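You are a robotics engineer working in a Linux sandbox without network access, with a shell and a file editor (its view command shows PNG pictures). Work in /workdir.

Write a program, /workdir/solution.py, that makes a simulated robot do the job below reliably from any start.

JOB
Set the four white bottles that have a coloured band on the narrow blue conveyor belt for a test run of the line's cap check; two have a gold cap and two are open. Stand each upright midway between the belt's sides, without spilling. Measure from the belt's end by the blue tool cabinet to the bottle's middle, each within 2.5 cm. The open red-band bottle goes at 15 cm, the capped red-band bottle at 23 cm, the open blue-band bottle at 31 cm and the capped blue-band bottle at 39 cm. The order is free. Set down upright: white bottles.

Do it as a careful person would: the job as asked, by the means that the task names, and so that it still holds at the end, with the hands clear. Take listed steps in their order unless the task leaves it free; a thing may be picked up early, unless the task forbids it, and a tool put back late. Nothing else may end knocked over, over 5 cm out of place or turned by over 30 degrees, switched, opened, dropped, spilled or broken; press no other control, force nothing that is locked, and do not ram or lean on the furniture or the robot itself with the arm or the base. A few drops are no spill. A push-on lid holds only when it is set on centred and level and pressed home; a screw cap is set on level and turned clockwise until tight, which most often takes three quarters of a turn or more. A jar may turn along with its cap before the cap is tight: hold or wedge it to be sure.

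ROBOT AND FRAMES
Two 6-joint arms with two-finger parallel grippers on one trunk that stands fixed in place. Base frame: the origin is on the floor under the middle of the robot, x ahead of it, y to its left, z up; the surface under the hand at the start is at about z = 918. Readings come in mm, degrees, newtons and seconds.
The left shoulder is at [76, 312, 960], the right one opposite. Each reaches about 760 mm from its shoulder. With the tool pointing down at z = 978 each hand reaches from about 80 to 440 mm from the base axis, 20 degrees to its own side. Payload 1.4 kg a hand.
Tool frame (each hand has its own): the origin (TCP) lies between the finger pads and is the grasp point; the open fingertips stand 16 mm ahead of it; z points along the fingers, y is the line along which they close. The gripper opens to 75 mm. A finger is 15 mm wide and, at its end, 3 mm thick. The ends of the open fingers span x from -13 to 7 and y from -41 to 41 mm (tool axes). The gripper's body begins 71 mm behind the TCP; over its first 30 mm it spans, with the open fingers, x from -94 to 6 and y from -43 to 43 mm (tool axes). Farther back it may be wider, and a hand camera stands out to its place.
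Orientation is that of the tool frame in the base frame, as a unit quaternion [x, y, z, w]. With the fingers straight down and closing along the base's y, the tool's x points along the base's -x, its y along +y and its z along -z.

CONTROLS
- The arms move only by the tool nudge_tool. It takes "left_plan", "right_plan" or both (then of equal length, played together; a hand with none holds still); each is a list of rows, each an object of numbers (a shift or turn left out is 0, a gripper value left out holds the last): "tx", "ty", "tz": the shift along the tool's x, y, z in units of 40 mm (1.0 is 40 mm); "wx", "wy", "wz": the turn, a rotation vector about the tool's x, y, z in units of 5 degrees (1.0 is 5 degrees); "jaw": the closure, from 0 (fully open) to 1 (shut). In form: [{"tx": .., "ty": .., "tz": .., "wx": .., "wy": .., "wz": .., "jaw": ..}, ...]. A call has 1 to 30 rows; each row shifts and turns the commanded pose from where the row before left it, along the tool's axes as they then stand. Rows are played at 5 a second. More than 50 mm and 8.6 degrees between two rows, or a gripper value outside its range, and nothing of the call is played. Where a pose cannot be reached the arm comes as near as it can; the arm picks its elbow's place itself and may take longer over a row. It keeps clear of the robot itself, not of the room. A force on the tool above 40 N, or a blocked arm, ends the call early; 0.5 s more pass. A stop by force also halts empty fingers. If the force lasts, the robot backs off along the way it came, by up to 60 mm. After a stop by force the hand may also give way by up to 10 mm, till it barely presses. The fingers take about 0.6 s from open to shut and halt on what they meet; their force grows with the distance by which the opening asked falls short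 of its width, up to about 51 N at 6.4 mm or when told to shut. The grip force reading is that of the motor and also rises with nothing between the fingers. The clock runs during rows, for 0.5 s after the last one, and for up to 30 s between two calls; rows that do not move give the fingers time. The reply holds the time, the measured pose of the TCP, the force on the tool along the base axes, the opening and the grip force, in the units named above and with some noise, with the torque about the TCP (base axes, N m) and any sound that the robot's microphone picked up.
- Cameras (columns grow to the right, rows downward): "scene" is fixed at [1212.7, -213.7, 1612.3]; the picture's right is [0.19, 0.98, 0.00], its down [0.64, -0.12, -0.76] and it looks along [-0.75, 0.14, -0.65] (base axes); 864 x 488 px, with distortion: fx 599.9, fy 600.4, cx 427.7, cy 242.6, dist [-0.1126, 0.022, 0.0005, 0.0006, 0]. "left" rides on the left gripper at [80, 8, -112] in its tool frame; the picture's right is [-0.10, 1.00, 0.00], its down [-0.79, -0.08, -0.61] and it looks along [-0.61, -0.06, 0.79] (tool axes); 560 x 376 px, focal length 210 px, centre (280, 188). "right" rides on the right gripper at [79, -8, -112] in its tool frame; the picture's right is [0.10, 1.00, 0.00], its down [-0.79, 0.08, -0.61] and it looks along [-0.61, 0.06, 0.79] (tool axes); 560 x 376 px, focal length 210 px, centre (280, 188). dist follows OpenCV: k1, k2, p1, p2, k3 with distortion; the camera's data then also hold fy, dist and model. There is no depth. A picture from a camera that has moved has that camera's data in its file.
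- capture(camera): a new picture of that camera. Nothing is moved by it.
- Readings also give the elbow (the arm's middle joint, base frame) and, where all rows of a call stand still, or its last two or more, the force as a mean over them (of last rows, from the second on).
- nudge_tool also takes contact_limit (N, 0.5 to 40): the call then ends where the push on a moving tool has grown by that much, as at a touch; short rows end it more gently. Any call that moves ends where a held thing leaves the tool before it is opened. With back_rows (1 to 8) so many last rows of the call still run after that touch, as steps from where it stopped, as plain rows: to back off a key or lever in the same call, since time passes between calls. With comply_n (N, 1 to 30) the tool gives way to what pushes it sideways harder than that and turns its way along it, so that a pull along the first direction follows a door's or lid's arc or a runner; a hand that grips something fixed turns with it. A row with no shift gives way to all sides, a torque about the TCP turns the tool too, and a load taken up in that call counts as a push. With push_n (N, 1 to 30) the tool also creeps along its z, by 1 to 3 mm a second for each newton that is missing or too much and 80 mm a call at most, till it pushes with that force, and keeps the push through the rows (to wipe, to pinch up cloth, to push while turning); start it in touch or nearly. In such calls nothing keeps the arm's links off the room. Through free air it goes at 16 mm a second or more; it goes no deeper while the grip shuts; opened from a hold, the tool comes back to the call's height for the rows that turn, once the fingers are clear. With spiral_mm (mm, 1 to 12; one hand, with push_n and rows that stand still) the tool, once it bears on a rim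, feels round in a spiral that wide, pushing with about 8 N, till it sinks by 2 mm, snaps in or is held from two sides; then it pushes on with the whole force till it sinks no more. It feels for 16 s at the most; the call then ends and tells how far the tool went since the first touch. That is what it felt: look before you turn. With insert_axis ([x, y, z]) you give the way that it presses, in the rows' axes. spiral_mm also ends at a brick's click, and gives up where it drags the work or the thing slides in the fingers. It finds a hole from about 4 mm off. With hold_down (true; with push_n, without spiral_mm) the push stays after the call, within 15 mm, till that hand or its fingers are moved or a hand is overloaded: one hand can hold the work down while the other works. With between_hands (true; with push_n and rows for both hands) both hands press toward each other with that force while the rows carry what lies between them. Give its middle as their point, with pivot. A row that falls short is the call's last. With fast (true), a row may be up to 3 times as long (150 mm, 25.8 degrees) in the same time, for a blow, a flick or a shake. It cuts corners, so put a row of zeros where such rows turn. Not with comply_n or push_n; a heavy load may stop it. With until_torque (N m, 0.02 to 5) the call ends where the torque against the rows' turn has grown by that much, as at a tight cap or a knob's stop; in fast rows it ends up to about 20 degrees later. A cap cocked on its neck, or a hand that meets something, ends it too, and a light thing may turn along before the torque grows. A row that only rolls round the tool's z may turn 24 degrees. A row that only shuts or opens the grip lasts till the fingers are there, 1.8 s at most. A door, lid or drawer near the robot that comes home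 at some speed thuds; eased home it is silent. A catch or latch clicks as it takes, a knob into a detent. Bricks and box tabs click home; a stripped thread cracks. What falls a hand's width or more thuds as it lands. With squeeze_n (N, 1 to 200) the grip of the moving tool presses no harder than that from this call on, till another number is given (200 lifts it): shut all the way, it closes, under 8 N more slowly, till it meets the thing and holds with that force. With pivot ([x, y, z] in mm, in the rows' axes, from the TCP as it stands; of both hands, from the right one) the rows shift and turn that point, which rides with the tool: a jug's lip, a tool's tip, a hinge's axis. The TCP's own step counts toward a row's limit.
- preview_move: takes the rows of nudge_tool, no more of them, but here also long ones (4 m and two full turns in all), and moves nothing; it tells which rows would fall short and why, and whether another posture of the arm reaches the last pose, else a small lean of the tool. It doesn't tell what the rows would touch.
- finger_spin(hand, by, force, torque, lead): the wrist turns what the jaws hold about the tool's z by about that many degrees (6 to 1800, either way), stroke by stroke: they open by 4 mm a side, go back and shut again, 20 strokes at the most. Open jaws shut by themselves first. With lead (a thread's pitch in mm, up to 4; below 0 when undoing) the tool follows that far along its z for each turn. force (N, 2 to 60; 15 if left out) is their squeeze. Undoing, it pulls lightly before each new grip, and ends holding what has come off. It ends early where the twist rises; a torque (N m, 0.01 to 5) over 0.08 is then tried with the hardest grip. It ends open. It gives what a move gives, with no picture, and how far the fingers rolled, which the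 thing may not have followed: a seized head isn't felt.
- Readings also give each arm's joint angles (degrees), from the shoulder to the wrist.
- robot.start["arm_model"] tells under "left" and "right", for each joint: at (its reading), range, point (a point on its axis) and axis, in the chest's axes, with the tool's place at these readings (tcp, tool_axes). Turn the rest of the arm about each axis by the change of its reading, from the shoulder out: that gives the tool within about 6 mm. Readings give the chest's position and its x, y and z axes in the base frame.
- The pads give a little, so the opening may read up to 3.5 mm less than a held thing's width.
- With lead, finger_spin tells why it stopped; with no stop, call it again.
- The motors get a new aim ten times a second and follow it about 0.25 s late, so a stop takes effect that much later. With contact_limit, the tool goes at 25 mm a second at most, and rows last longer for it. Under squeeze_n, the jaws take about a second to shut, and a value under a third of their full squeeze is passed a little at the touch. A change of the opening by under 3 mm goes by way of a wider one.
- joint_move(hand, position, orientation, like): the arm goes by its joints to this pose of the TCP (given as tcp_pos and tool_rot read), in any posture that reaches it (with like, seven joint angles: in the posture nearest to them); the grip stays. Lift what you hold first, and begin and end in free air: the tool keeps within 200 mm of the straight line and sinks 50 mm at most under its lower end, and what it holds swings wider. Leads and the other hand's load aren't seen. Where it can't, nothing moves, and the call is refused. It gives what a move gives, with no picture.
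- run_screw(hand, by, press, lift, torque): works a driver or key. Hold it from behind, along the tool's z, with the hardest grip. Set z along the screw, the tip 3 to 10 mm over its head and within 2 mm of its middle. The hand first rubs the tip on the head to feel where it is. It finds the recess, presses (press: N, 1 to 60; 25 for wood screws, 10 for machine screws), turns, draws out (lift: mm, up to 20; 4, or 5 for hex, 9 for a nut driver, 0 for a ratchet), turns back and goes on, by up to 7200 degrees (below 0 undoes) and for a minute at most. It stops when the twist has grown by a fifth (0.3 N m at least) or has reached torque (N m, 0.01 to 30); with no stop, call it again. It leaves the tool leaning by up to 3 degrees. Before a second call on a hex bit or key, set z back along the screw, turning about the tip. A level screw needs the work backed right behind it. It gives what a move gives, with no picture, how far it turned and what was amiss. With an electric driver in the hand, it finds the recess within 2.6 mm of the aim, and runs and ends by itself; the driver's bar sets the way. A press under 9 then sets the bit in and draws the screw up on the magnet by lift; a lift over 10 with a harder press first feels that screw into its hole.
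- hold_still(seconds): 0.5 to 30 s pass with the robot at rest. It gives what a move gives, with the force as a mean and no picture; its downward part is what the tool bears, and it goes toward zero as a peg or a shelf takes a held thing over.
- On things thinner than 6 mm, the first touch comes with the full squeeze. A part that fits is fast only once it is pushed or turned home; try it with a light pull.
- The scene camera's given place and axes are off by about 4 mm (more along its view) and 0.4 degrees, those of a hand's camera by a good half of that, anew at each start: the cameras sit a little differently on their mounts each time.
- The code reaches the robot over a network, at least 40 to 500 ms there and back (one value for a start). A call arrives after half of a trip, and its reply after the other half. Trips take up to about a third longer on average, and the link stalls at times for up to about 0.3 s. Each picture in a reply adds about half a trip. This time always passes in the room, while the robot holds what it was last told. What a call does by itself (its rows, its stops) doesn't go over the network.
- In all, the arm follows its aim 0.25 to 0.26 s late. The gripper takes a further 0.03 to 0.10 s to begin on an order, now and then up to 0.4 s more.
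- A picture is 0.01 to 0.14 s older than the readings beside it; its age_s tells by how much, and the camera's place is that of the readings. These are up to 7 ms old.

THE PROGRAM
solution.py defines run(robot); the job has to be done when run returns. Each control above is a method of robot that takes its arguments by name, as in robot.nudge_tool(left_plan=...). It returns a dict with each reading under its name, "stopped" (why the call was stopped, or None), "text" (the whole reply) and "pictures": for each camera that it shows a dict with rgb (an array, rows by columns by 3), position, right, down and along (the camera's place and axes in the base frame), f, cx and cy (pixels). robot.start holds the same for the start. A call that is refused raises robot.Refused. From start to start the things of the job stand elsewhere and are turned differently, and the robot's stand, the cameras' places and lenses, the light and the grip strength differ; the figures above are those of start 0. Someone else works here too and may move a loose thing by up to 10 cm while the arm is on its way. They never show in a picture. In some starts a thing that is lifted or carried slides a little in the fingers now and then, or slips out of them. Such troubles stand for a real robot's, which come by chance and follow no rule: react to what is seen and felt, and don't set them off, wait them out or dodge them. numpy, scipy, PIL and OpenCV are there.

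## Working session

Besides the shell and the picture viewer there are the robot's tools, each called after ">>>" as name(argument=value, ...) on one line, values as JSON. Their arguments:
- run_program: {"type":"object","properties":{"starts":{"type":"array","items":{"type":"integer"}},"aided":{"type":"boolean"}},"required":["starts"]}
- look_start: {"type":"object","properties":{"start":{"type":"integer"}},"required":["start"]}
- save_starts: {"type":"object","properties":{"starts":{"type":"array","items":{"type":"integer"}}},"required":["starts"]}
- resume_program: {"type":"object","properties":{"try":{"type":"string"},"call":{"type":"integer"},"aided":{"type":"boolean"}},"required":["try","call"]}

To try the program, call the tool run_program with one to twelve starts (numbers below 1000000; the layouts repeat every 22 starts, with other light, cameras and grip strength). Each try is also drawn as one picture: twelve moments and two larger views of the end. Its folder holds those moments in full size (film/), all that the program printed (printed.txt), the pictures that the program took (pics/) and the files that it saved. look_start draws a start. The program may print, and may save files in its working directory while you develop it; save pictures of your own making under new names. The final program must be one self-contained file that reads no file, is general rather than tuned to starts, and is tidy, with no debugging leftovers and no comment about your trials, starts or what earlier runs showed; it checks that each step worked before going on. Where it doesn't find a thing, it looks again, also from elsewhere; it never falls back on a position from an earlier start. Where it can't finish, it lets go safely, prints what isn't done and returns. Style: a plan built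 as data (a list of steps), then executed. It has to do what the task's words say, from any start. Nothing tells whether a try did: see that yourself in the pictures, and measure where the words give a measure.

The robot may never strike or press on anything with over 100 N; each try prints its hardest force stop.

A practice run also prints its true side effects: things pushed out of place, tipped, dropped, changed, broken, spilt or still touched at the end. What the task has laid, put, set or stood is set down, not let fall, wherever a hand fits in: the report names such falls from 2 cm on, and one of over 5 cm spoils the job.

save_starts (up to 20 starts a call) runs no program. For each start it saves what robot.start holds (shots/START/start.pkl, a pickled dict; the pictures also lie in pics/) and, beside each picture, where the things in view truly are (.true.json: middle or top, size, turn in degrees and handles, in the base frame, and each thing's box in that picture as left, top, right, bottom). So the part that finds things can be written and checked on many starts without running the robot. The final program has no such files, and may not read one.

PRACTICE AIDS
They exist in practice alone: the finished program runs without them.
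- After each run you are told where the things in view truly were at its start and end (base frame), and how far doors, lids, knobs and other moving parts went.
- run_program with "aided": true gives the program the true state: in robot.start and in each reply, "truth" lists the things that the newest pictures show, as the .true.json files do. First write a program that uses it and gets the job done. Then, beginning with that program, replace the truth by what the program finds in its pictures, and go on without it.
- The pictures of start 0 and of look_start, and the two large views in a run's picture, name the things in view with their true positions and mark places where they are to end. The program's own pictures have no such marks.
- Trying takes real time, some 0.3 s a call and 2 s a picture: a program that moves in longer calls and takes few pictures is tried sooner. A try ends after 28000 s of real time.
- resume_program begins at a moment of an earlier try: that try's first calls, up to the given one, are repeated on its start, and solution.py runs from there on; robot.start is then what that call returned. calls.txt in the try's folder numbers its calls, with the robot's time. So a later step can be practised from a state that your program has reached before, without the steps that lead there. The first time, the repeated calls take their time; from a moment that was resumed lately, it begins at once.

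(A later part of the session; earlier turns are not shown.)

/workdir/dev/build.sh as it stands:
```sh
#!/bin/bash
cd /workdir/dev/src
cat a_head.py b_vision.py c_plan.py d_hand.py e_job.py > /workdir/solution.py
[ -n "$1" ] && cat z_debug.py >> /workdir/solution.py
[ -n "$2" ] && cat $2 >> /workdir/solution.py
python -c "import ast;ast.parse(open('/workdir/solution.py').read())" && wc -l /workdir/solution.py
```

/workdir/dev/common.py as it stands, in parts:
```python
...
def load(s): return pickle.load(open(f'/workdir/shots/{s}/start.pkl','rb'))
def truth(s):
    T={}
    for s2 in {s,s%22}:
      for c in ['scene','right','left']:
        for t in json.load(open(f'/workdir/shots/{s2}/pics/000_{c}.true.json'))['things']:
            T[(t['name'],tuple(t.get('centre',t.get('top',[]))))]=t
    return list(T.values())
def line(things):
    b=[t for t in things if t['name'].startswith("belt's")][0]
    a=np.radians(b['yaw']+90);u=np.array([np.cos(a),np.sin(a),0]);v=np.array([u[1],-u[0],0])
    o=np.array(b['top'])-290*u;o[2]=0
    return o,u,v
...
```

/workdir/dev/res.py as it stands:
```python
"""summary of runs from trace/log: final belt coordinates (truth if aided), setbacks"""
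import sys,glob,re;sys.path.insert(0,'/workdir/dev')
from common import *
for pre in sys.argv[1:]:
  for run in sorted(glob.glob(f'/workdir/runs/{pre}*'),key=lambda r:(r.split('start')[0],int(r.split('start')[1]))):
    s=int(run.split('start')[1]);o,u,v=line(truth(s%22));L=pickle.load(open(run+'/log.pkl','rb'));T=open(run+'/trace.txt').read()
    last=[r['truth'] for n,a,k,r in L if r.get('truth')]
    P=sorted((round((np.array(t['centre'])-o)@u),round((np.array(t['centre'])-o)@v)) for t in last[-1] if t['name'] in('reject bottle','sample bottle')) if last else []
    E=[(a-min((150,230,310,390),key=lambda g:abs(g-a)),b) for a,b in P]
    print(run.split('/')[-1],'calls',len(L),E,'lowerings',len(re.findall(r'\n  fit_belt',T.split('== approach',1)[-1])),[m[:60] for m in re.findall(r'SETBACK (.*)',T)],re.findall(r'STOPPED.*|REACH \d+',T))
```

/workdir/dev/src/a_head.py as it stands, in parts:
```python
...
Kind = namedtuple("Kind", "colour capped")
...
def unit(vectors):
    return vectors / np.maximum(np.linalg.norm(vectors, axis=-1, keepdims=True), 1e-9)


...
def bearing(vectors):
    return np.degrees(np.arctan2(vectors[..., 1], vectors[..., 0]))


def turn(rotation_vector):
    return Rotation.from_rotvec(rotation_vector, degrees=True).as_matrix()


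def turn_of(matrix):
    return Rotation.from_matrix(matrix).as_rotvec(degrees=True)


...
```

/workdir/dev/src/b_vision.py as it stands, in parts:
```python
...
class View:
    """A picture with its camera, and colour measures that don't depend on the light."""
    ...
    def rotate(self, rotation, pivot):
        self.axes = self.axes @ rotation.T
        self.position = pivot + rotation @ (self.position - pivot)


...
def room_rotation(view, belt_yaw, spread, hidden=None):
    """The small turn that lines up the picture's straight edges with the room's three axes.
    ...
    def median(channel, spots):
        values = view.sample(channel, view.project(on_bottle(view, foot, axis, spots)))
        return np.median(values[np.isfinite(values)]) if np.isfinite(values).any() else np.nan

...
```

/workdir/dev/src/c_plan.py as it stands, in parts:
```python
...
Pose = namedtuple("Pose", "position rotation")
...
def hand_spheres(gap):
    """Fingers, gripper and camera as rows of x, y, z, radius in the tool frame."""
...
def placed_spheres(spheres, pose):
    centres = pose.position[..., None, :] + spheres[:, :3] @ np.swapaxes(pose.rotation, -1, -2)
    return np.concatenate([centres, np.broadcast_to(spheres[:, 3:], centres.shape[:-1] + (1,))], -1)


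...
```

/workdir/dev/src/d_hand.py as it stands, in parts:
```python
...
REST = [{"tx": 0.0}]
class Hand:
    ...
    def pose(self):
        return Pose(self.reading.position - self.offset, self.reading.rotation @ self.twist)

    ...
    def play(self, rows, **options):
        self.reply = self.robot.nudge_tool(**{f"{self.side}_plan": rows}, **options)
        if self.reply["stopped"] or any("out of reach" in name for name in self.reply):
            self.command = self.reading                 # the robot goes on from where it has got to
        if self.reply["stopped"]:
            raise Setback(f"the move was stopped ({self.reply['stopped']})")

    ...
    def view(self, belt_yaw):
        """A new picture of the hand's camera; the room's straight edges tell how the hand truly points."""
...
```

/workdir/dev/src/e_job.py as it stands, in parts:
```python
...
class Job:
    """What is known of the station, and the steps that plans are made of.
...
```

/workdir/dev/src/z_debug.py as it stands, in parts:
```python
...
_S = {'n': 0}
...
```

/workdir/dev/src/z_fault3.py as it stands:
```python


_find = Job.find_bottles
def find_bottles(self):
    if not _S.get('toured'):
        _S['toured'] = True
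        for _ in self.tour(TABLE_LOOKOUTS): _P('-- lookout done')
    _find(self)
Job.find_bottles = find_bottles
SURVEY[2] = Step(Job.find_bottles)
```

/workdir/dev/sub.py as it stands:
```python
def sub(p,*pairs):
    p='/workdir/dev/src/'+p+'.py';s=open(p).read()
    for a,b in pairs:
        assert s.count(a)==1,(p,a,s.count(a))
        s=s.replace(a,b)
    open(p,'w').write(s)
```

```bash
cd /workdir; python dev/res.py 027; for s in 135 13 6; do echo "=== $s"; awk '/== approach/{exit} {print}' runs/027_start$s/trace.txt | grep -E "^(view|standing_bottles|locate|--|==)" | cut -c1-330; done
```

```text
027_start6 calls 259 [(-1, 0), (-3, -1), (-5, -4), (-3, -4)] lowerings 4 [] []
027_start13 calls 283 [(-6, 0), (-9, 1), (-5, -2), (-8, 6)] lowerings 5 [] []
027_start135 calls 306 [(-1, -1), (-2, 2), (-3, 1), (0, 2)] lowerings 4 ['the open red-band bottle has slid in the fingers'] ['REACH 4']
=== 135
== find_belt
standing_bottles S 
== free_hand
== find_bottles
view #9 twist [1.6 2.2 0.7] offset [0. 0. 0.]
standing_bottles S bo [402.5 108.4 918. ] q0.7 g0.0 d0.1 e[-0.5 -1.6  0.3]
standing_bottles H rc [197.5 302.4 923.1] q0.9 g1.0 d1.3 e[-6.5 -4.6  5.4] | bo [398.1 100.3 922.3] q1.0 g0.0 d1.8 e[-4.9 -9.7  4.6] | bc [263.  273.2 923.4] q0.9 g1.0 d1.3 e[-6.  -4.8  5.7]
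locate [-3.7 -7.   3.8] of [-4.4 -8.2  4.3]
-- lookout done
view #13 twist [ 2.7 -1.2 -1. ] offset [7.  3.7 3.8]
standing_bottles S bo [402.5 108.4 918. ] q0.7 g0.0 d0.1 e[-0.5 -1.6  0.3] | bc [269.3 275.8 918. ] q0.6 g1.0 d0.1 e[ 0.3 -2.2  0.3]
standing_bottles H ro [165.6 247.5 915.5] q0.9 g0.0 d0.8 e[-4.4  7.5 -2.2] | rc [200.  315.2 915.2] q0.9 g1.0 d0.6 e[-4.   8.2 -2.5] | bc [265.8 286.3 915.5] q0.9 g1.0 d0.7 e[-3.2  8.3 -2.2]
locate [-1.5  5.4 -2.3] of [-1.2  5.9 -2.8] [-3.5 10.5 -2.5]
-- lookout done
view #18 twist [0.4 2.6 1.8] offset [1.7 5.2 1.5]
standing_bottles S bc [269.3 275.8 918. ] q0.6 g1.0 d0.1 e[ 0.3 -2.2  0.3]
standing_bottles H rc [207.8 304.4 920.8] q0.9 g1.0 d1.1 e[ 3.8 -2.6  3.1] | ro [172.7 236.1 920.4] q0.8 g0.0 d1.5 e[ 2.7 -3.9  2.7] | bo [408.8 104.5 920.9] q1.0 g0.0 d1.6 e[ 5.8 -5.5  3.2] | bc [273.5 275.3 921.2] q0.9 g1.0 d1.2 e[ 4.5 -2.7  3.5]
locate [ 4.4 -2.9  2.4] of [ 6.6 -5.   2.8] [ 5.6 -6.1  2.4] [ 6.4 -3.9  2.9] [ 4.2 -0.5  3.2]
-- lookout done
view #22 twist [1.4 2.4 1. ] offset [4.5 0.8 3.9]
standing_bottles S bc [269.3 275.8 918. ] q0.6 g1.0 d0.1 e[ 0.3 -2.2  0.3]
standing_bottles H bo [402.4 108.7 919.5] q0.9 g0.0 d1.3 e[-0.6 -1.3  1.8]
locate [-0.   0.1  0.8] of [-0.1  0.3  1.5]
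-- lookout done
view #26 twist [1.9 2.5 0.9] offset [4.4 0.8 4.7]
standing_bottles S bo [402.5 108.4 918. ] q0.7 g0.0 d0.1 e[-0.5 -1.6  0.3]
standing_bottles H ro [163.9 242.6 918.7] q0.6 g0.0 d1.2 e[-6.1  2.6  1. ] | bo [398.8 111.3 919. ] q1.0 g0.0 d0.9 e[-4.2  1.3  1.3]
locate [-2.3  0.9  0.7] of [-3.3  0.5  0.7] [-3.7  2.9  1. ]
-- lookout done
view #30 twist [ 2.9 -0.3 -1. ] offset [3.4 3.1 5.4]
standing_bottles S bo [402.5 108.4 918. ] q0.7 g0.0 d0.1 e[-0.5 -1.6  0.3] | bc [269.3 275.8 918. ] q0.6 g1.0 d0.1 e[ 0.3 -2.2  0.3]
standing_bottles H rc [197.7 312.2 915.7] q0.9 g1.0 d0.7 e[-6.3  5.2 -2. ] | ro [163.1 243.7 915.3] q0.9 g0.0 d0.9 e[-6.9  3.7 -2.4] | bo [398.9 113.3 915.9] q0.9 g0.0 d1.2 e[-4.1  3.3 -1.8] | bc [263.4 283.  915.8] q0.9 g1.0 d0.8 e[-5.6  5.  -1.9]
locate [-3.3  3.1 -2.1] of [-3.5  2.8 -2.3] [-4.   1.6 -2.7] [-3.6  4.8 -2.1] [-5.9  7.2 -2.2]
-- lookout done
view #34 twist [-0.2  2.2  2.3] offset [0.4 6.5 3.3]
standing_bottles S bo [402.5 108.5 918. ] q0.7 g0.0 d0.1 e[-0.5 -1.5  0.3] | bc [269.7 275.7 918. ] q0.6 g1.0 d0.1 e[ 0.7 -2.3  0.3]
standing_bottles H rc [210.  302.5 920.5] q1.0 g1.0 d1.0 e[ 6.  -4.5  2.8] | ro [174.3 232.7 919.7] q0.5 g0.0 d1.8 e[ 4.3 -7.3  2. ] | bo [411.3 101.1 919.8] q1.0 g0.0 d1.2 e[ 8.3 -8.9  2.1] | bc [275.8 273.5 920.7] q0.9 g1.0 d1.0 e[ 6.8 -4.5  3. ]
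locate [ 5.8 -4.7  2. ] of [ 8.8 -6.9  2.5] [ 7.2 -9.5  1.7] [ 8.8 -7.4  1.8] [ 6.1 -2.2  2.7]
-- lookout done
view #38 twist [1.4 2.2 1.1] offset [5.  0.6 5.3]
standing_bottles S bc [269.3 275.8 918. ] q0.6 g1.0 d0.1 e[ 0.3 -2.2  0.3]
standing_bottles H rc [203.  306.7 918.9] q0.8 g1.0 d0.9 e[-1.  -0.3  1.2] | bo [403.8 105.3 918.3] q0.9 g0.0 d1.7 e[ 0.8 -4.7  0.6] | bc [268.5 277.3 918.9] q0.9 g1.0 d1.1 e[-0.5 -0.7  1.2]
locate [ 0.5 -0.9  0.7] of [ 1.8 -2.7  0.9] [ 1.3 -3.2  0.3] [-0.8  1.5  0.9]
-- lookout done
view #42 twist [1.7 2.2 1.1] offset [5.9 0.1 5.9]
standing_bottles S bo [402.5 108.4 918. ] q0.7 g0.0 d0.1 e[-0.5 -1.6  0.3]
standing_bottles H rc [198.5 308.7 918.1] q0.9 g1.0 d1.3 e[-5.5  1.7  0.4] | bo [399.4 108.5 917.8] q0.9 g0.0 d1.6 e[-3.6 -1.5  0.1] | bc [264.  279.8 918.5] q0.9 g1.0 d1.3 e[-5.   1.8  0.8]
locate [-2.6  0.9  0.1] of [-2.7 -0.7  0.1] [-3.   0.  -0.2] [-5.2  4.1  0.5]
view #46 twist [ 2.7 -1.1 -1. ] offset [5.  2.7 6.1]
standing_bottles S bo [402.5 108.4 918. ] q0.7 g0.0 d0.1 e[-0.5 -1.6  0.3] | bc [269.3 275.8 918. ] q0.6 g1.0 d0.1 e[ 0.3 -2.2  0.3]
standing_bottles H rc [198.8 313.6 913.3] q0.9 g1.0 d0.6 e[-5.2  6.6 -4.4] | ro [164.4 245.9 913.6] q0.9 g0.0 d0.8 e[-5.6  5.9 -4.1] | bc [264.7 284.2 913.4] q0.9 g1.0 d0.7 e[-4.3  6.2 -4.3]
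locate [-2.4  4.  -4.1] of [-2.4  4.2 -4.7] [-2.7  3.8 -4.4] [-4.6  8.4 -4.6]
== find_end
=== 13
== find_belt
standing_bottles S rc [300.1 347.8 918. ] q1.0 g1.0 d0.1 e[3.  1.3 0.3] | ro [138.7 220.2 918. ] q1.0 g0.0 d0.1 e[2.8 1.  0.3] | bc [425.8 346.6 918. ] q1.0 g1.0 d0.1 e[2.8 1.5 0.3] | bo [494.9 222.1 918. ] q1.0 g0.0 d0.1 e[3.4 0.8 0.3]
== free_hand
== find_bottles
view #8 twist [1.6 3.2 1.9] offset [0. 0. 0.]
standing_bottles S rc [300.1 347.8 918. ] q1.0 g1.0 d0.1 e[3.1 1.3 0.3] | ro [138.6 220.2 918. ] q1.0 g0.0 d0.1 e[2.8 1.  0.3] | bc [425.8 346.6 918. ] q1.0 g1.0 d0.1 e[2.8 1.5 0.3] | bo [494.9 222.1 918. ] q1.0 g0.0 d0.1 e[3.4 0.8 0.3]
standing_bottles H rc [295.4 341.8 926.6] q1.0 g1.0 d1.2 e[-1.7 -4.7  8.9] | ro [132.5 212.4 925.9] q0.9 g0.0 d1.2 e[-3.4 -6.8  8.2] | bc [423.3 340.  925.9] q1.0 g1.0 d1.3 e[ 0.4 -5.   8.2] | bo [495.1 212.6 925.3] q1.0 g0.0 d1.8 e[ 3.6 -8.7  7.6]
locate [-3.7 -7.   7.9] of [-4.8 -6.   8.6] [-6.2 -7.9  7.9] [-2.5 -6.5  7.9] [ 0.2 -9.5  7.3]
-- lookout done
view #12 twist [ 3.3 -0.4 -0.6] offset [2.3 7.6 7.9]
standing_bottles S rc [300.1 347.8 918. ] q1.0 g1.0 d0.1 e[3.  1.3 0.3] | ro [138.6 220.2 918. ] q1.0 g0.0 d0.1 e[2.8 1.  0.3] | bc [425.8 346.6 918. ] q1.0 g1.0 d0.1 e[2.8 1.5 0.3] | bo [494.9 222.1 918. ] q1.0 g0.0 d0.1 e[3.4 0.8 0.3]
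standing_bottles H rc [286.6 355.  915.4] q1.0 g1.0 d0.7 e[-10.4   8.5  -2.3] | ro [125.2 226.2 914.9] q0.9 g0.0 d0.7 e[-10.6   7.   -2.8] | bo [481.8 229.6 915.4] q1.0 g0.0 d1.2 e[-9.8  8.3 -2.3]
locate [-9.2  4.6 -2.5] of [-13.5   7.2  -2.6] [-13.4   6.   -3.1] [-13.2   7.4  -2.6]
-- lookout done
view #17 twist [-0.   3.5  3.2] offset [-7.4 10.9  5.4]
standing_bottles S rc [300.1 347.8 918. ] q1.0 g1.0 d0.1 e[3.  1.3 0.3] | ro [138.6 220.2 918. ] q1.0 g0.0 d0.1 e[2.8 1.  0.3] | bc [425.8 346.6 918. ] q1.0 g1.0 d0.1 e[2.9 1.5 0.3] | bo [494.9 222.1 918. ] q1.0 g0.0 d0.1 e[3.4 0.8 0.3]
standing_bottles H ro [148.6 220.  920.1] q1.0 g0.0 d1.1 e[12.8  0.8  2.4] | rc [311.4 348.6 920.7] q0.8 g1.0 d1.1 e[14.4  2.1  3. ] | bc [437.8 346.9 920.1] q1.0 g1.0 d1.2 e[14.9  1.8  2.4] | bo [507.9 221.1 920.1] q1.0 g0.0 d1.5 e[16.3 -0.2  2.4]
locate [9.1 0.1 1.9] of [10.  -0.2  2.1] [11.3  0.8  2.7] [12.1  0.3  2.1] [12.9 -1.   2.1]
-- lookout done
view #21 twist [1.5 3.6 2. ] offset [-1.   4.4  7.4]
standing_bottles S rc [300.1 347.8 918. ] q1.0 g1.0 d0.1 e[3.  1.3 0.3] | ro [138.6 220.2 918. ] q1.0 g0.0 d0.1 e[2.8 1.  0.3] | bc [425.8 346.6 918. ] q1.0 g1.0 d0.1 e[2.8 1.5 0.3] | bo [494.9 222.1 918. ] q1.0 g0.0 d0.1 e[3.4 0.8 0.3]
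standing_bottles H bo [494.7 220.3 919.2] q1.0 g0.0 d1.3 e[ 3.2 -1.   1.5] | bc [424.  346.1 920.1] q0.7 g1.0 d1.0 e[1.  1.1 2.4]
locate [-0.7 -0.7  1.3] of [-0.2 -1.9  1.2] [-1.8 -0.4  2.1]
-- lookout done
view #25 twist [1.9 3.7 2. ] offset [-1.1  5.4  8.7]
standing_bottles S rc [300.1 347.8 918. ] q1.0 g1.0 d0.1 e[3.1 1.3 0.3] | ro [138.6 220.2 918. ] q1.0 g0.0 d0.1 e[2.8 1.  0.3] | bc [425.8 346.6 918. ] q1.0 g1.0 d0.1 e[2.8 1.5 0.3] | bo [494.9 222.1 918. ] q1.0 g0.0 d0.1 e[3.4 0.8 0.3]
standing_bottles H 
-- lookout done
view #29 twist [ 3.3  0.4 -0.5] offset [-1.1  5.4  8.7]
standing_bottles S rc [300.1 347.8 918. ] q1.0 g1.0 d0.1 e[3.1 1.3 0.3] | ro [138.7 220.2 918. ] q1.0 g0.0 d0.1 e[2.8 1.  0.3] | bc [425.8 346.6 918. ] q1.0 g1.0 d0.1 e[2.8 1.5 0.3] | bo [494.9 222.1 918. ] q1.0 g0.0 d0.1 e[3.4 0.8 0.3]
standing_bottles H rc [287.9 349.2 915.6] q1.0 g1.0 d0.8 e[-9.2  2.7 -2.1] | ro [125.9 220.2 914.8] q0.9 g0.0 d0.8 e[-9.9  1.  -2.9] | bc [412.7 348.6 916.1] q1.0 g1.0 d0.9 e[-10.3   3.5  -1.6] | bo [484.5 222.5 915.2] q1.0 g0.0 d1.2 e[-7.   1.2 -2.5]
locate [-9.2  0.6 -2.3] of [-12.2   1.4  -2.4] [-12.7  -0.   -3.2] [-13.1   2.   -1.9] [-10.4   0.3  -2.8]
-- lookout done
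view #33 twist [-0.8  3.2  3.7] offset [-8.  11.4  6.3]
standing_bottles S rc [300.1 347.8 918. ] q1.0 g1.0 d0.1 e[3.1 1.3 0.3] | ro [138.7 220.3 918. ] q1.0 g0.0 d0.1 e[2.8 1.  0.3] | bc [425.8 346.6 918. ] q1.0 g1.0 d0.1 e[2.8 1.5 0.3] | bo [494.9 222.1 918. ] q1.0 g0.0 d0.1 e[3.4 0.8 0.3]
standing_bottles H ro [150.7 219.6 919. ] q1.0 g0.0 d1.1 e[14.8  0.4  1.3] | rc [313.7 348.6 919.6] q0.9 g1.0 d0.8 e[16.6  2.1  1.9] | bc [439.7 347.2 919.5] q1.0 g1.0 d0.8 e[16.7  2.1  1.8] | bo [509.1 221.9 919.6] q1.0 g0.0 d1.1 e[17.6  0.6  1.9]
locate [10.5  0.2  1.3] of [12.  -0.6  1. ] [13.5  0.8  1.6] [13.9  0.7  1.5] [14.2 -0.2  1.6]
-- lookout done
view #37 twist [1.7 3.4 2.1] offset [-0.7  3.8  7.7]
standing_bottles S rc [300.1 347.8 918. ] q1.0 g1.0 d0.1 e[3.1 1.3 0.3] | ro [138.6 220.2 918. ] q1.0 g0.0 d0.1 e[2.8 1.  0.3] | bc [425.8 346.6 918. ] q1.0 g1.0 d0.1 e[2.9 1.5 0.3] | bo [494.9 222.1 918. ] q1.0 g0.0 d0.1 e[3.4 0.8 0.3]
standing_bottles H rc [299.8 346.7 919.2] q0.9 g1.0 d1.1 e[2.7 0.2 1.5] | ro [137.9 219.6 919.8] q0.6 g0.0 d1.1 e[2.  0.4 2.1] | bc [426.4 345.9 919.4] q1.0 g1.0 d1.4 e[3.5 0.8 1.7] | bo [496.8 220.7 919.3] q1.0 g0.0 d1.7 e[ 5.3 -0.6  1.6]
locate [ 0.1 -0.7  1.2] of [-0.3 -1.1  1.2] [-0.8 -0.7  1.8] [ 0.6 -0.7  1.4] [ 1.9 -1.4  1.3]
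-- lookout done
view #41 twist [1.5 3.4 2. ] offset [-0.2  4.3  8.9]
standing_bottles S rc [300.1 347.8 918. ] q1.0 g1.0 d0.1 e[3.1 1.3 0.3] | ro [138.6 220.2 918. ] q1.0 g0.0 d0.1 e[2.8 1.  0.3] | bc [425.8 346.6 918. ] q1.0 g1.0 d0.1 e[2.8 1.5 0.3] | bo [494.9 222.1 918. ] q1.0 g0.0 d0.1 e[3.4 0.8 0.3]
standing_bottles H rc [298.2 345.5 918.6] q1.0 g1.0 d1.1 e[ 1.1 -1.   0.9] | ro [135.3 217.4 918.6] q0.9 g0.0 d1.2 e[-0.6 -1.8  0.9] | bc [424.2 344.5 919. ] q1.0 g1.0 d1.3 e[ 1.3 -0.5  1.3] | bo [493.9 219.3 919.2] q1.0 g0.0 d1.6 e[ 2.4 -2.   1.5]
locate [-1.6 -1.9  0.7] of [-1.9 -2.3  0.6] [-3.4 -2.8  0.6] [-1.6 -2.   1. ] [-1.1 -2.8  1.2]
== find_end
=== 6
== find_belt
standing_bottles S rc [175.9 299.7 918. ] q1.0 g1.0 d0.1 e[ 1.8 -0.1  0.3] | ro [157.9 238.9 918. ] q1.0 g0.0 d0.1 e[1.5 0.6 0.3] | bo [405.6 238.9 918. ] q1.0 g0.0 d0.1 e[1.8 0.6 0.3] | bc [373.6 322.8 918. ] q1.0 g1.0 d0.1 e[1.6 0.3 0.3]
== free_hand
== find_bottles
view #9 twist [ 0.9  1.8 -1.6] offset [0. 0. 0.]
standing_bottles S rc [175.9 299.7 918. ] q1.0 g1.0 d0.1 e[ 1.8 -0.1  0.3] | ro [157.9 238.9 918. ] q1.0 g0.0 d0.1 e[1.5 0.6 0.3] | bo [405.6 238.9 918. ] q1.0 g0.0 d0.1 e[1.8 0.6 0.3] | bc [373.6 322.8 918. ] q1.0 g1.0 d0.1 e[1.6 0.3 0.3]
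standing_bottles H rc [174.5 294.5 920.7] q0.9 g1.0 d1.8 e[ 0.5 -5.3  3. ] | ro [156.7 232.9 921.3] q0.9 g0.0 d1.8 e[ 0.3 -5.4  3.6] | bo [409.2 234.7 921.8] q0.9 g0.0 d1.3 e[ 5.3 -3.6  4.1] | bc [376.6 319.6 921.6] q0.9 g1.0 d1.2 e[ 4.6 -2.9  3.9]
locate [ 1.4 -4.3  3.4] of [-1.3 -5.2  2.7] [-1.2 -6.   3.3] [ 3.6 -4.2  3.8] [ 3.  -3.2  3.6]
-- lookout done
view #13 twist [ 1.7 -0.4 -2.9] offset [ 2.  -4.   3.4]
standing_bottles S rc [175.9 299.7 918. ] q1.0 g1.0 d0.1 e[ 1.8 -0.1  0.3] | ro [157.9 238.9 918. ] q1.0 g0.0 d0.1 e[1.5 0.6 0.3] | bo [405.6 238.9 918. ] q1.0 g0.0 d0.1 e[1.8 0.6 0.3] | bc [373.6 322.8 918. ] q1.0 g1.0 d0.1 e[1.6 0.3 0.3]
standing_bottles H rc [173.9 306.9 914.8] q1.0 g1.0 d0.7 e[-0.2  7.1 -2.9] | bc [373.7 329.8 914.1] q0.9 g1.0 d0.6 e[ 1.6  7.3 -3.6]
locate [-0.6  5.  -3.2] of [-2.   7.2 -3.2] [ 0.   7.  -3.9]
-- lookout done
view #17 twist [-0.2  2.2 -0.8] offset [-1.1 -0.1  0.2]
standing_bottles S rc [175.9 299.7 918. ] q1.0 g1.0 d0.1 e[ 1.8 -0.1  0.3] | ro [157.9 238.9 918. ] q1.0 g0.0 d0.1 e[1.5 0.6 0.3] | bo [405.6 238.9 918. ] q1.0 g0.0 d0.1 e[1.8 0.6 0.3] | bc [373.6 322.8 918. ] q1.0 g1.0 d0.1 e[1.6 0.3 0.3]
standing_bottles H rc [179.6 295.4 921.4] q1.0 g1.0 d1.5 e[ 5.6 -4.4  3.7] | ro [159.6 233.2 920.4] q0.9 g0.0 d1.6 e[ 3.2 -5.1  2.7] | bo [411.7 233.6 920.9] q0.8 g0.0 d1.2 e[ 7.8 -4.7  3.2]
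locate [ 3.1 -3.7  2.2] of [ 3.8 -4.3  3.4] [ 1.7 -5.7  2.4] [ 6.1 -5.3  2.9]
-- lookout done
view #21 twist [ 0.4  2.1 -1.4] offset [-0.6 -4.8  2.4]
standing_bottles S rc [175.9 299.7 918. ] q1.0 g1.0 d0.1 e[ 1.8 -0.1  0.3] | ro [157.9 238.9 918. ] q1.0 g0.0 d0.1 e[1.5 0.6 0.3] | bo [405.6 238.9 918. ] q1.0 g0.0 d0.1 e[1.8 0.6 0.3] | bc [373.6 322.7 918. ] q1.0 g1.0 d0.1 e[1.6 0.3 0.3]
standing_bottles H ro [156.7 240.3 920.6] q1.0 g0.0 d0.9 e[0.3 2.  2.9]
locate [-0.5  0.6  1.8] of [-1.2  1.4  2.6]
-- lookout done
view #25 twist [ 1.1  2.  -1.4] offset [-0.7 -4.   4.3]
standing_bottles S rc [175.9 299.7 918. ] q1.0 g1.0 d0.1 e[ 1.8 -0.1  0.3] | ro [157.9 238.9 918. ] q1.0 g0.0 d0.1 e[1.5 0.6 0.3] | bo [405.6 238.9 918. ] q1.0 g0.0 d0.1 e[1.8 0.6 0.3] | bc [373.6 322.8 918. ] q1.0 g1.0 d0.1 e[1.6 0.3 0.3]
standing_bottles H rc [174.4 300.7 916.8] q1.0 g1.0 d1.2 e[ 0.3  0.9 -0.9] | ro [156.  239.1 917. ] q0.9 g0.0 d1.3 e[-0.4  0.8 -0.7]
locate [-1.1  0.4 -0.8] of [-1.5  1.  -1.2] [-1.9  0.2 -1. ]
-- lookout done
view #29 twist [ 1.8  0.1 -2.7] offset [-0.2 -2.9  3.5]
standing_bottles S rc [175.9 299.7 918. ] q1.0 g1.0 d0.1 e[ 1.8 -0.1  0.3] | ro [157.9 238.9 918. ] q1.0 g0.0 d0.1 e[1.5 0.6 0.3] | bo [405.6 238.9 918. ] q1.0 g0.0 d0.1 e[1.8 0.6 0.3] | bc [373.6 322.8 918. ] q1.0 g1.0 d0.1 e[1.6 0.3 0.3]
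standing_bottles H rc [173.8 305.5 917.3] q1.0 g1.0 d0.9 e[-0.2  5.6 -0.4] | bc [372.2 328.3 916.5] q0.9 g1.0 d0.7 e[ 0.2  5.9 -1.2] | bo [404.9 242.2 915.8] q0.9 g0.0 d0.9 e[ 1.   3.9 -1.9]
locate [-1.   3.7 -1.3] of [-2.   5.7 -0.7] [-1.4  5.5 -1.5] [-0.7  3.3 -2.2]
-- lookout done
view #33 twist [-0.5  1.8 -0.4] offset [-2.1  0.4  2.2]
standing_bottles S rc [175.8 299.7 918. ] q1.0 g1.0 d0.1 e[ 1.8 -0.1  0.3] | ro [157.9 238.9 918. ] q1.0 g0.0 d0.1 e[1.5 0.6 0.3] | bo [405.6 238.9 918. ] q1.0 g0.0 d0.1 e[1.7 0.6 0.3] | bc [373.6 322.8 918. ] q1.0 g1.0 d0.1 e[1.6 0.3 0.3]
standing_bottles H rc [182.5 293.  921.4] q1.0 g1.0 d1.3 e[ 8.5 -6.8  3.7] | ro [161.  229.9 920. ] q0.9 g0.0 d1.5 e[ 4.7 -8.4  2.3] | bc [380.3 316.  919.8] q0.9 g1.0 d0.9 e[ 8.2 -6.5  2.1] | bo [412.3 230.8 919.4] q0.9 g0.0 d0.9 e[ 8.4 -7.5  1.7]
locate [ 4.8 -5.9  1.7] of [ 6.7 -6.7  3.4] [ 3.1 -9.   2. ] [ 6.7 -6.8  1.8] [ 6.7 -8.1  1.4]
-- lookout done
view #38 twist [ 0.3  2.1 -1.6] offset [-1.3 -7.2  3.9]
standing_bottles S rc [175.9 299.7 918. ] q1.0 g1.0 d0.1 e[ 1.8 -0.1  0.3] | ro [157.9 238.9 918. ] q1.0 g0.0 d0.1 e[1.5 0.6 0.3] | bo [405.6 238.9 918. ] q1.0 g0.0 d0.1 e[1.8 0.6 0.3] | bc [373.6 322.8 918. ] q1.0 g1.0 d0.1 e[1.6 0.3 0.3]
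standing_bottles H rc [174.6 301.5 919.2] q1.0 g1.0 d1.1 e[0.5 1.7 1.5] | ro [154.5 239.1 918.1] q1.0 g0.0 d1.3 e[-1.8  0.8  0.4] | bo [405.8 239.3 918.8] q0.9 g0.0 d1.4 e[1.9 1.  1.1] | bc [373.7 323.8 918.5] q0.8 g1.0 d1.1 e[1.6 1.3 0.8]
locate [-0.6  0.7  0.6] of [-1.3  1.8  1.2] [-3.4  0.2  0.1] [0.2 0.5 0.8] [0.  1.  0.5]
-- lookout done
view #42 twist [ 0.9  1.9 -1.3] offset [-1.3 -6.2  4.5]
standing_bottles S rc [175.9 299.7 918. ] q1.0 g1.0 d0.1 e[ 1.8 -0.1  0.3] | ro [157.9 238.9 918. ] q1.0 g0.0 d0.1 e[1.5 0.6 0.3] | bo [405.6 238.9 918. ] q1.0 g0.0 d0.1 e[1.8 0.6 0.3] | bc [373.6 322.8 918. ] q1.0 g1.0 d0.1 e[1.6 0.3 0.3]
standing_bottles H rc [172.9 301.2 918.8] q0.9 g1.0 d1.6 e[-1.2  1.4  1.1] | ro [150.9 237.  916.3] q0.9 g0.0 d1.8 e[-5.4 -1.3 -1.4] | bo [404.  240.3 918.6] q0.9 g0.0 d1.2 e[0.1 2.  0.9] | bc [371.4 324.1 917.8] q0.9 g1.0 d1.1 e[-0.6  1.7  0.1]
locate [-2.3  0.7  0. ] of [-3.   1.5  0.8] [-7.  -1.9 -1.7] [-1.6  1.5  0.6] [-2.2  1.3 -0.2]
== find_end
```

```bash
cd /workdir; ls runs/027_start13/pics | head -12; cat > dev/t9.py <<'EOF'
import sys,glob,re;sys.path.insert(0,'/workdir/dev')
from test_plan import *
np.set_printoptions(precision=1)
rng=np.random.default_rng(0)
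res={}
for s,side in((13,'left'),(135,'right'),(6,'right')):
    run=f'/workdir/runs/027_start{s}';T=open(run+'/trace.txt').read().split('== approach')[0]
    L={n:r for n,a,k,r in pickle.load(open(run+'/log.pkl','rb'))}
    yaw=bearing(line(truth(s%22))[1]);files=sorted(glob.glob(f'{run}/pics/*_{side}.json'))
    for n,tw in re.findall(r'view #(\d+) twist \[(.*?)\]',T)[:8]:
        tw=np.array(tw.split(),float);r=L[int(n)];pos=np.array(r[side+'_tcp_pos']);R=Rotation.from_quat(r[side+'_tool_rot']).as_matrix()
        f=min(files,key=lambda f:np.linalg.norm(np.array(json.load(open(f))['position'])-pos-R@[80,0,-112]))
        p=json.load(open(f));p['rgb']=cv2.imread(f[:-4]+'png')[...,::-1]
        for size in(4,6.5,9):
          for spread in(1,1.6,2.3,3):
            errs=[]
            for k in range(4):
                v=View(p);t0=turn(size*unit(rng.normal(size=3)))@turn(tw);v.rotate(R@t0@R.T,pos)
                c=room_rotation(v,yaw,spread,placed_spheres(hand_spheres(83),Pose(pos,R@t0))[:,:3])
                errs.append(np.linalg.norm(turn_of(R.T@c@R@t0)-tw))
            res.setdefault((size,spread),[]).extend(errs)
for k,e in res.items(): e=np.array(e);print(k,len(e),'median %.2f'%np.median(e),'>1: %.2f'%(e>1).mean())
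EOF
export OMP_NUM_THREADS=1; time python dev/t9.py
```

```text
000_left.json
000_left.png
000_right.json
000_right.png
000_scene.json
000_scene.png
001_scene.json
001_scene.png
002_scene.json
002_scene.png
003_scene.json
003_scene.pngTraceback (most recent call last):
  File "/workdir/dev/t9.py", line 11, in <module>
    tw=np.array(tw.split(),float);r=L[int(n)];pos=np.array(r[side+'_tcp_pos']);R=Rotation.from_quat(r[side+'_tool_rot']).as_matrix()
                                                           ~^^^^^^^^^^^^^^^^^
KeyError: 'left_tcp_pos'

real	0m0.327s
user	0m0.305s
sys	0m0.012s
```

```bash
cd /workdir; sed -i 's/r=L\[int(n)\];/r=next(L[m] for m in range(int(n),0,-1) if side+"_tcp_pos" in L[m]);/' dev/t9.py; ls runs/027_start13/pics | wc -l; export OMP_NUM_THREADS=1; time python dev/t9.py
```

```text
260
(4, 1) 96 median 0.12 >1: 0.00
(4, 1.6) 96 median 0.10 >1: 0.00
(4, 2.3) 96 median 0.10 >1: 0.00
(4, 3) 96 median 0.10 >1: 0.00
(6.5, 1) 96 median 0.24 >1: 0.22
(6.5, 1.6) 96 median 0.13 >1: 0.01
(6.5, 2.3) 96 median 0.11 >1: 0.00
(6.5, 3) 96 median 0.11 >1: 0.00
(9, 1) 96 median 6.04 >1: 0.89
(9, 1.6) 96 median 0.35 >1: 0.36
(9, 2.3) 96 median 0.11 >1: 0.01
(9, 3) 96 median 0.10 >1: 0.00
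real	1m13.320s
user	1m12.414s
sys	0m1.117s
```

```bash
cd /workdir/dev; python - <<'EOF'
from sub import sub
sub('d_hand',
('''        self.twist, self.twist_spread = np.eye(3), 3.0
        self.offset, self.offset_spread = np.zeros(3), 20.0
''','''        self.twist, self.offset, self.offset_spread = np.eye(3), np.zeros(3), 20.0
        self.turned = np.inf                            # since the last view; the errors change with the posture
'''),
('''        self.command = command
        self.play(rows + REST * 2)''','''        self.command, self.turned = command, self.turned + np.linalg.norm(rotation)
        self.play(rows + REST * 2)'''),
('''        correction = room_rotation(view, belt_yaw, self.twist_spread, own_points)
        view.rotate(correction, self.pose.position)
        self.twist, self.twist_spread = rotation.T @ correction @ rotation @ self.twist, 1.0
''','''        spread = np.clip(self.turned / 35, 1, 3)
        correction = room_rotation(view, belt_yaw, spread, own_points)
        view.rotate(correction, self.pose.position)
        self.twist = rotation.T @ correction @ rotation @ self.twist
        self.turned, self.offset_spread = 0.0, max(self.offset_spread, 6 * spread)
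'''))
EOF
grep -n "twist_spread\|offset_spread" src/*.py; ./build.sh dbg z_fault3.py; cat src/z_fault.py; grep -n "SETBACK" -B22 -A32 /workdir/runs/027_start135/trace.txt | grep -vE "standing_bottles S|locate" | cut -c1-200
```

```text
src/d_hand.py:24:        self.twist, self.offset, self.offset_spread = np.eye(3), np.zeros(3), 20.0
src/d_hand.py:127:        self.turned, self.offset_spread = 0.0, max(self.offset_spread, 6 * spread)
src/d_hand.py:139:        for width in np.array([4.0, 2.5, 1.5]) * self.offset_spread:    # a thing that was moved drops out
src/d_hand.py:142:            error = (weights * errors).sum(0) / (weights.sum(0) + 1 / (self.offset_spread * np.array([1, 1, 0.3])) ** 2)
src/d_hand.py:144:        self.offset_spread = 6.0
1427 /workdir/solution.py

# ======== development only: made-up troubles
_FA = {'lifts': 0, 'leg': 0, 'done': set(), 'plans': 0}
_mv = Hand.move
def _move(h, stance, pace):
    j = _S['job']
    _mv(h, stance, pace)
    if _S['step'] == 'lift': _FA['leg'] = 0
    if j.held and _S['step'] in ('carry', 'set_down') and j.held.kind not in _FA['done']:
        _FA['leg'] += 1; n = len(_FA['done']); v = j.belt.from_base(j.held_foot())[1]
        if (n == 0 and _FA['leg'] == 2) or (n == 1 and v < 20 and j.held_foot()[2] < 945) or (n == 2 and v < 110) or (n == 3 and _S['step'] == 'set_down'):
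            _FA['done'].add(j.held.kind); _P('** FAULT slip', j.belt.from_base(j.held_foot()))
            h.reply = h.robot.nudge_tool(**{h.side + '_plan': [{'jaw': 1 - (h.gap + 5) / 75}] * 2 + [{'jaw': 1.0}] * 5})
Hand.move = _move
_pm = plan_moves
def plan_moves(space, feet, waiting, failures):
    _FA['plans'] += 1
    moves = _pm(space, feet, waiting, failures)
    if _FA['plans'] == 1:
        k = moves[0].kind
        for d in ([60, -50, 0], [-60, -50, 0], [60, 50, 0], [-60, 50, 0]):
            f = feet[k] + np.array(d) @ space.belt.axes
            if all(distance(f, o) > 70 for o in feet.values()) and 100 < space.belt.from_base(f)[1] < 360:
                _P('** FAULT stale', _k(k), d); feet[k] = f; return _pm(space, feet, waiting, failures)
    return moves
401-standing_bottles H rc [226.1   2.3 922.7] q1.0 g1.0 d0.3 e[-1.9  0.3  3. ] | ro [167.2 242.2 919.9] q1.0 g0.0 d0.1 e[-2.8  2.2  2.2] | bo [306.2   1.2 922.4] q1.0 g0.0 d0.3 e[-0.8  0.2  2.7] | bc 
403-drive #236 t339.1 at [169.3 242.9 979.5] [19.9 29.8] lag [-0.1 -1.5  4.1] [ 0.  -0.6  0.2] gap 74.9
404-view #237 twist [1.9 2.5 1.1] offset [-0.9  3.1 11.6]
406-standing_bottles H rc [226.3   0.3 920.3] q1.0 g1.0 d0.1 e[-1.7 -1.7  0.6] | ro [166.6 241.6 918. ] q1.0 g0.2 d0.1 e[-3.4  1.6  0.3] | bc [389.2   3.3 920. ] q1.0 g1.0 d0.1 e[-0.8  1.3  0.3] | bo 
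408-drive #239 t341.7 at [167.7 240.4 972.8] [19.5 30.6] lag [ 0.9 -0.  -0.1] [-0.1 -0.1  0.2] gap 74.9
409-drive #240 t343.2 at [165.8 238.8 976.5] [19.2 30. ] lag [ 0.1 -0.2 -0.7] [ 0.3 -0.   0. ] gap 74.9
410-view #241 twist [2.1 2.6 0.9] offset [-1.8  3.8 11.6]
412-standing_bottles H rc [227.6   0.3 920.2] q1.0 g1.0 d0.1 e[-0.4 -1.7  0.5] | ro [167.2 240.7 917.9] q0.9 g0.4 d0.0 e[-2.8  0.7  0.2] | bc [390.7   2.7 920.2] q1.0 g1.0 d0.1 e[0.7 0.7 0.5] | bo [30
414-shut gap 32.9
415-== lift
416-drive #244 t350.0 at [ 165.7  236.7 1005.2] [19.1 30.2] lag [ 0.3 -2.  -3.9] [ 0.4  0.1 -0.2] gap 21.3 foot [166.9 238.8 946.8]
417-view #245 twist [1.9 2.6 0.9] offset [-2.   3.6 11.7]
418-check_grip foot_t [78.2  3.1 39.5] h 87.4 pitch 29.7 axis [0.4 0.2] at [164.9 242.5 917.7] e[-1.1  0.5 -1. ]
420-standing_bottles H rc [228.3  -0.3 920.2] q1.0 g1.0 d0.2 e[ 0.3 -2.3  0.5] | bc [391.1   2.  920. ] q1.0 g1.0 d0.2 e[1.1 0.  0.3] | bo [308.4  -0.1 920.1] q1.0 g0.0 d0.2 e[ 1.4 -1.1  0.4]
422-== carry
423:!! SETBACK the open red-band bottle has slid in the fingers
424-== find_belt
425-== free_hand
426-drive #248 t355.4 at [ 177.3  275.5 1035.2] [19.5 29.1] lag [-2.3 -5.7  3.9] [ 0.4 -1.  -0.5] gap 56.7
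427-drive #249 t357.7 at [ 179.4  279.5 1077.7] [19.4 29.9] lag [-0.2 -1.7 -2.4] [ 0.4 -0.2 -0.6] gap 56.7
428-== find_bottles
429-drive #251 t361.7 at [ 193.6  322.5 1126.4] [ 9.7 44.8] lag [-1.1 -1.   1.3] [ 0.2 -0.8 -0.1] gap 75.2
430-drive #252 t363.6 at [ 240.2  367.3 1125.4] [ 6.8 49.3] lag [-1.9 -4.   2.4] [ 0.5 -0.8  0.4] gap 75.2
431-drive #253 t365.6 at [ 281.5  431.4 1128.7] [ 5.8 52.1] lag [-2.2 -3.5  1.2] [ 0.6 -0.7  0.3] gap 75.2
432-view #254 twist [1.8 2.2 0.9] offset [-1.9  2.6 11.9]
434-standing_bottles H rc [227.8  -2.9 916.8] q1.0 g1.0 d2.1 e[-0.2 -4.9 -2.9] | ro [163.6 234.2 911.4] q1.0 g0.0 d1.5 e[-3.4 -8.8 -6.3] | bo [306.5  -3.3 916.9] q1.0 g0.0 d2.1 e[-0.5 -4.3 -2.8] | bc 
436-== find_end
437-== approach ro (59, 2) [ 439.4 -162.9  977.    19.9   30. ] [ 682.1 -148.9  979.   -16.2   30. ] [148.   0. 920.]
438-drive #256 t368.5 at [ 258.9  405.7 1113.4] [ 7.3 51.1] lag [-1.3 -0.7  0.8] [ 0.2 -0.5  0.1] gap 75.2
439-drive #257 t371.0 at [ 195.8  325.2 1080.7] [10.1 48.1] lag [ 0.3 -0.7  2.6] [ 0.1 -0.6  0.1] gap 75.2
440-drive #258 t372.8 at [ 185.2  304.5 1058.7] [19.5 40.6] lag [-1.7 -2.6  2.3] [ 0.5 -0.   0.2] gap 75.2
441-view #259 twist [1.8 2.4 0.7] offset [1.8 2.7 8.6]
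443-standing_bottles H rc [226.1  -0.9 920.8] q1.0 g1.0 d0.8 e[-1.9 -2.9  1.1] | ro [163.  243.2 918.1] q1.0 g0.0 d0.4 e[-4.   0.2  0.4] | bo [306.2   0.1 921. ] q1.0 g0.0 d0.7 e[-0.8 -0.9  1.3] | bc 
445-drive #261 t375.6 at [ 182.5  291.9 1035.1] [19.9 34.5] lag [-0.7 -2.5  1. ] [ 0.5  0.2 -0.1] gap 75.2
446-drive #262 t377.3 at [ 178.7  283.4 1022.8] [19.9 29.8] lag [-0.4 -2.6  1.8] [ 0.6 -0.  -0.2] gap 75.2
447-== grasp
448-view #263 twist [1.8 2.4 0.8] offset [1.6 3.4 9.2]
450-standing_bottles H ro [164.5 245.7 920. ] q1.0 g0.0 d0.1 e[-2.5  2.7  2.3] | rc [227.8   1.6 922.7] q1.0 g1.0 d0.3 e[-0.2 -0.4  3. ] | bo [307.8   3.5 922.9] q1.0 g0.0 d0.3 e[0.8 2.5 3.2] | bc [39
452-drive #265 t381.2 at [164.9 244.2 982.6] [19.8 29.3] lag [ 0.2 -2.6  4.4] [ 0.6 -0.7 -0.3] gap 75.2
453-view #266 twist [2.  2.6 0.9] offset [-0.7  2.8 11.6]
455-standing_bottles H rc [227.1   1.1 920.3] q1.0 g1.0 d0.1 e[-0.9 -0.9  0.6] | ro [163.5 244.5 917.9] q0.9 g0.0 d0.1 e[-3.5  1.5  0.2] | bo [307.1   2.5 920.3] q1.0 g0.0 d0.1 e[0.1 1.5 0.6] | bc [38
```

```bash
cd /workdir/dev; cat > src/z_fault4.py <<'EOF'


_sb = Job.standing_bottles
def _hidden(self, view, spread):
    r = _sb(self, view, spread)
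    until = 'approach' if abs(self.belt.yaw + 90) < 10 else 'lift'
    if _S['step'] == until: _S['shown'] = True
    if not _S.get('shown'): r.pop(Kind('red', False), None)
    return r
Job.standing_bottles = _hidden
_pm = plan_moves
def plan_moves(space, feet, waiting, failures):
    return _pm(space, feet, waiting if _S.get('shown') else [Kind('red', True)], failures)
EOF
./build.sh dbg z_fault4.py
```

```text
1430 /workdir/solution.py
```

>>> run_program(starts=[3,6], aided=true)

```text
start 3: the program ran to its end; ended at 381 s after 280 calls; force stops 0; side effects: none; picture: runs/028_start3/film.png
truly, at the start (base frame, mm): sample bottle middle [570.0, -403.0, 964.0], turned -22.0 degrees; belt's tail end top [680.0, -290.0, 920.0], turned -180.0 degrees; sample bottle middle [402.0, -269.0, 964.0], turned -52.0 degrees; reject bottle middle [373.0, -204.0, 964.0], turned -50.0 degrees; reject bottle middle [440.0, -170.0, 964.0], turned -85.0 degrees; inspection lamp switch middle [500.0, -562.0, 951.0], turned to 0.0 degrees (shut 0.0, open 90.0); microfibre cloth middle [549.0, 499.0, 893.0]; gold cap middle [402.0, -269.0, 1007.0], turned -52.0 degrees; gold cap middle [373.0, -204.0, 1007.0], turned -50.0 degrees
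truly, at the end (base frame, mm): sample bottle middle [678.0, -307.0, 966.0], turned -1.0 degrees; belt's tail end top [680.0, -290.0, 920.0], turned -180.0 degrees; sample bottle middle [677.0, -392.0, 966.0], turned -126.0 degrees; reject bottle middle [680.0, -229.0, 966.0], turned -62.0 degrees; reject bottle middle [679.0, -149.0, 966.0], turned -121.0 degrees; microfibre cloth middle [549.0, 499.0, 893.0]; inspection lamp switch middle [500.0, -562.0, 951.0], turned to 0.0 degrees (shut 0.0, open 90.0); stop gate middle [622.0, -456.0, 981.0], turned to 0.0 degrees (shut 0.0, open 90.0)
truly, parts that move: inspection lamp switch turns from 0 (shut) to 90 (open) degrees: 0 at the start, 0 to 0 on the way, 0 at the end; stop gate turns from 0 (shut) to 90 (open) degrees: 0 at the start, 0 to 0 on the way, 0 at the end; direction switch turns from 0 (shut) to 90 (open) degrees: 0 at the start, 0 to 0 on the way, 0 at the end; speed dial turns from 0 (shut) to 90 (open) degrees: 45 at the start, 45 to 45 on the way, 45 at the end; main switch turns from 0 (shut) to 90 (open) degrees: 90 at the start, 90 to 90 on the way, 90 at the end; jog button slides from 0 (shut) to 4 (open) mm: -0 at the start, -0 to -0 on the way, -0 at the end; counter reset button slides from 0 (shut) to 4 (open) mm: -0 at the start, -0 to -0 on the way, -0 at the end; stop button slides from 0 (shut) to 4 (open) mm: -0 at the start, -0 to -0 on the way, -0 at the end
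Looking again, as there is no clear way.
Done: the open red-band bottle at 15 cm.
Done: the capped red-band bottle at 23 cm.
Done: the open blue-band bottle at 31 cm.
Done: the capped blue-band bottle at 39 cm.
calls 280 cpu 35

start 6: the program ran to its end; ended at 520 s after 300 calls; force stops 0; side effects: none; picture: runs/028_start6/film.png
truly, at the start (base frame, mm): sample bottle middle [380.0, -456.0, 964.0], turned -111.0 degrees; belt's tail end top [629.0, -544.0, 920.0], turned 135.0 degrees; sample bottle middle [343.0, -374.0, 964.0], turned -138.0 degrees; reject bottle middle [499.0, -250.0, 964.0], turned 11.0 degrees; reject bottle middle [555.0, -281.0, 964.0], turned 136.0 degrees; gold cap middle [499.0, -250.0, 1007.0], turned 11.0 degrees; gold cap middle [343.0, -374.0, 1007.0], turned -138.0 degrees; stop gate middle [471.0, -621.0, 981.0], turned to 0.0 degrees (shut 0.0, open 90.0); inspection lamp switch middle [310.0, -610.0, 951.0], turned to 0.0 degrees (shut 0.0, open 90.0); direction switch middle [686.0, -665.0, 986.0], turned to 0.0 degrees (shut 0.0, open 90.0); main switch middle [880.0, -470.0, 985.0], turned to 90.0 degrees (shut 0.0, open 90.0)
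truly, at the end (base frame, mm): sample bottle middle [616.0, -555.0, 966.0], turned -127.0 degrees; belt's tail end top [629.0, -544.0, 920.0], turned 135.0 degrees; sample bottle middle [560.0, -614.0, 966.0], turned 154.0 degrees; reject bottle middle [673.0, -496.0, 966.0], turned -19.0 degrees; reject bottle middle [730.0, -443.0, 966.0], turned 93.0 degrees; inspection lamp switch middle [310.0, -610.0, 951.0], turned to 0.0 degrees (shut 0.0, open 90.0); stop gate middle [471.0, -621.0, 981.0], turned to 0.0 degrees (shut 0.0, open 90.0); gold cap middle [560.0, -614.0, 1009.0], turned 154.0 degrees
truly, parts that move: stop gate turns from 0 (shut) to 90 (open) degrees: 0 at the start, 0 to 0 on the way, 0 at the end; inspection lamp switch turns from 0 (shut) to 90 (open) degrees: 0 at the start, 0 to 0 on the way, 0 at the end; direction switch turns from 0 (shut) to 90 (open) degrees: 0 at the start, 0 to 0 on the way, 0 at the end; main switch turns from 0 (shut) to 90 (open) degrees: 90 at the start, 90 to 90 on the way, 90 at the end; speed dial turns from 0 (shut) to 90 (open) degrees: 45 at the start, 45 to 45 on the way, 45 at the end; carton belt switch turns from 0 (shut) to 90 (open) degrees: 0 at the start, 0 to 0 on the way, 0 at the end; counter reset button slides from 0 (shut) to 4 (open) mm: -0 at the start, -0 to -0 on the way, -0 at the end; jog button slides from 0 (shut) to 4 (open) mm: -0 at the start, -0 to -0 on the way, -0 at the end
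Looking again, as the capped red-band bottle has slid in the fingers.
Done: the open red-band bottle at 15 cm.
Done: the capped red-band bottle at 23 cm.
Done: the open blue-band bottle at 31 cm.
Done: the capped blue-band bottle at 39 cm.
calls 300 cpu 35
```

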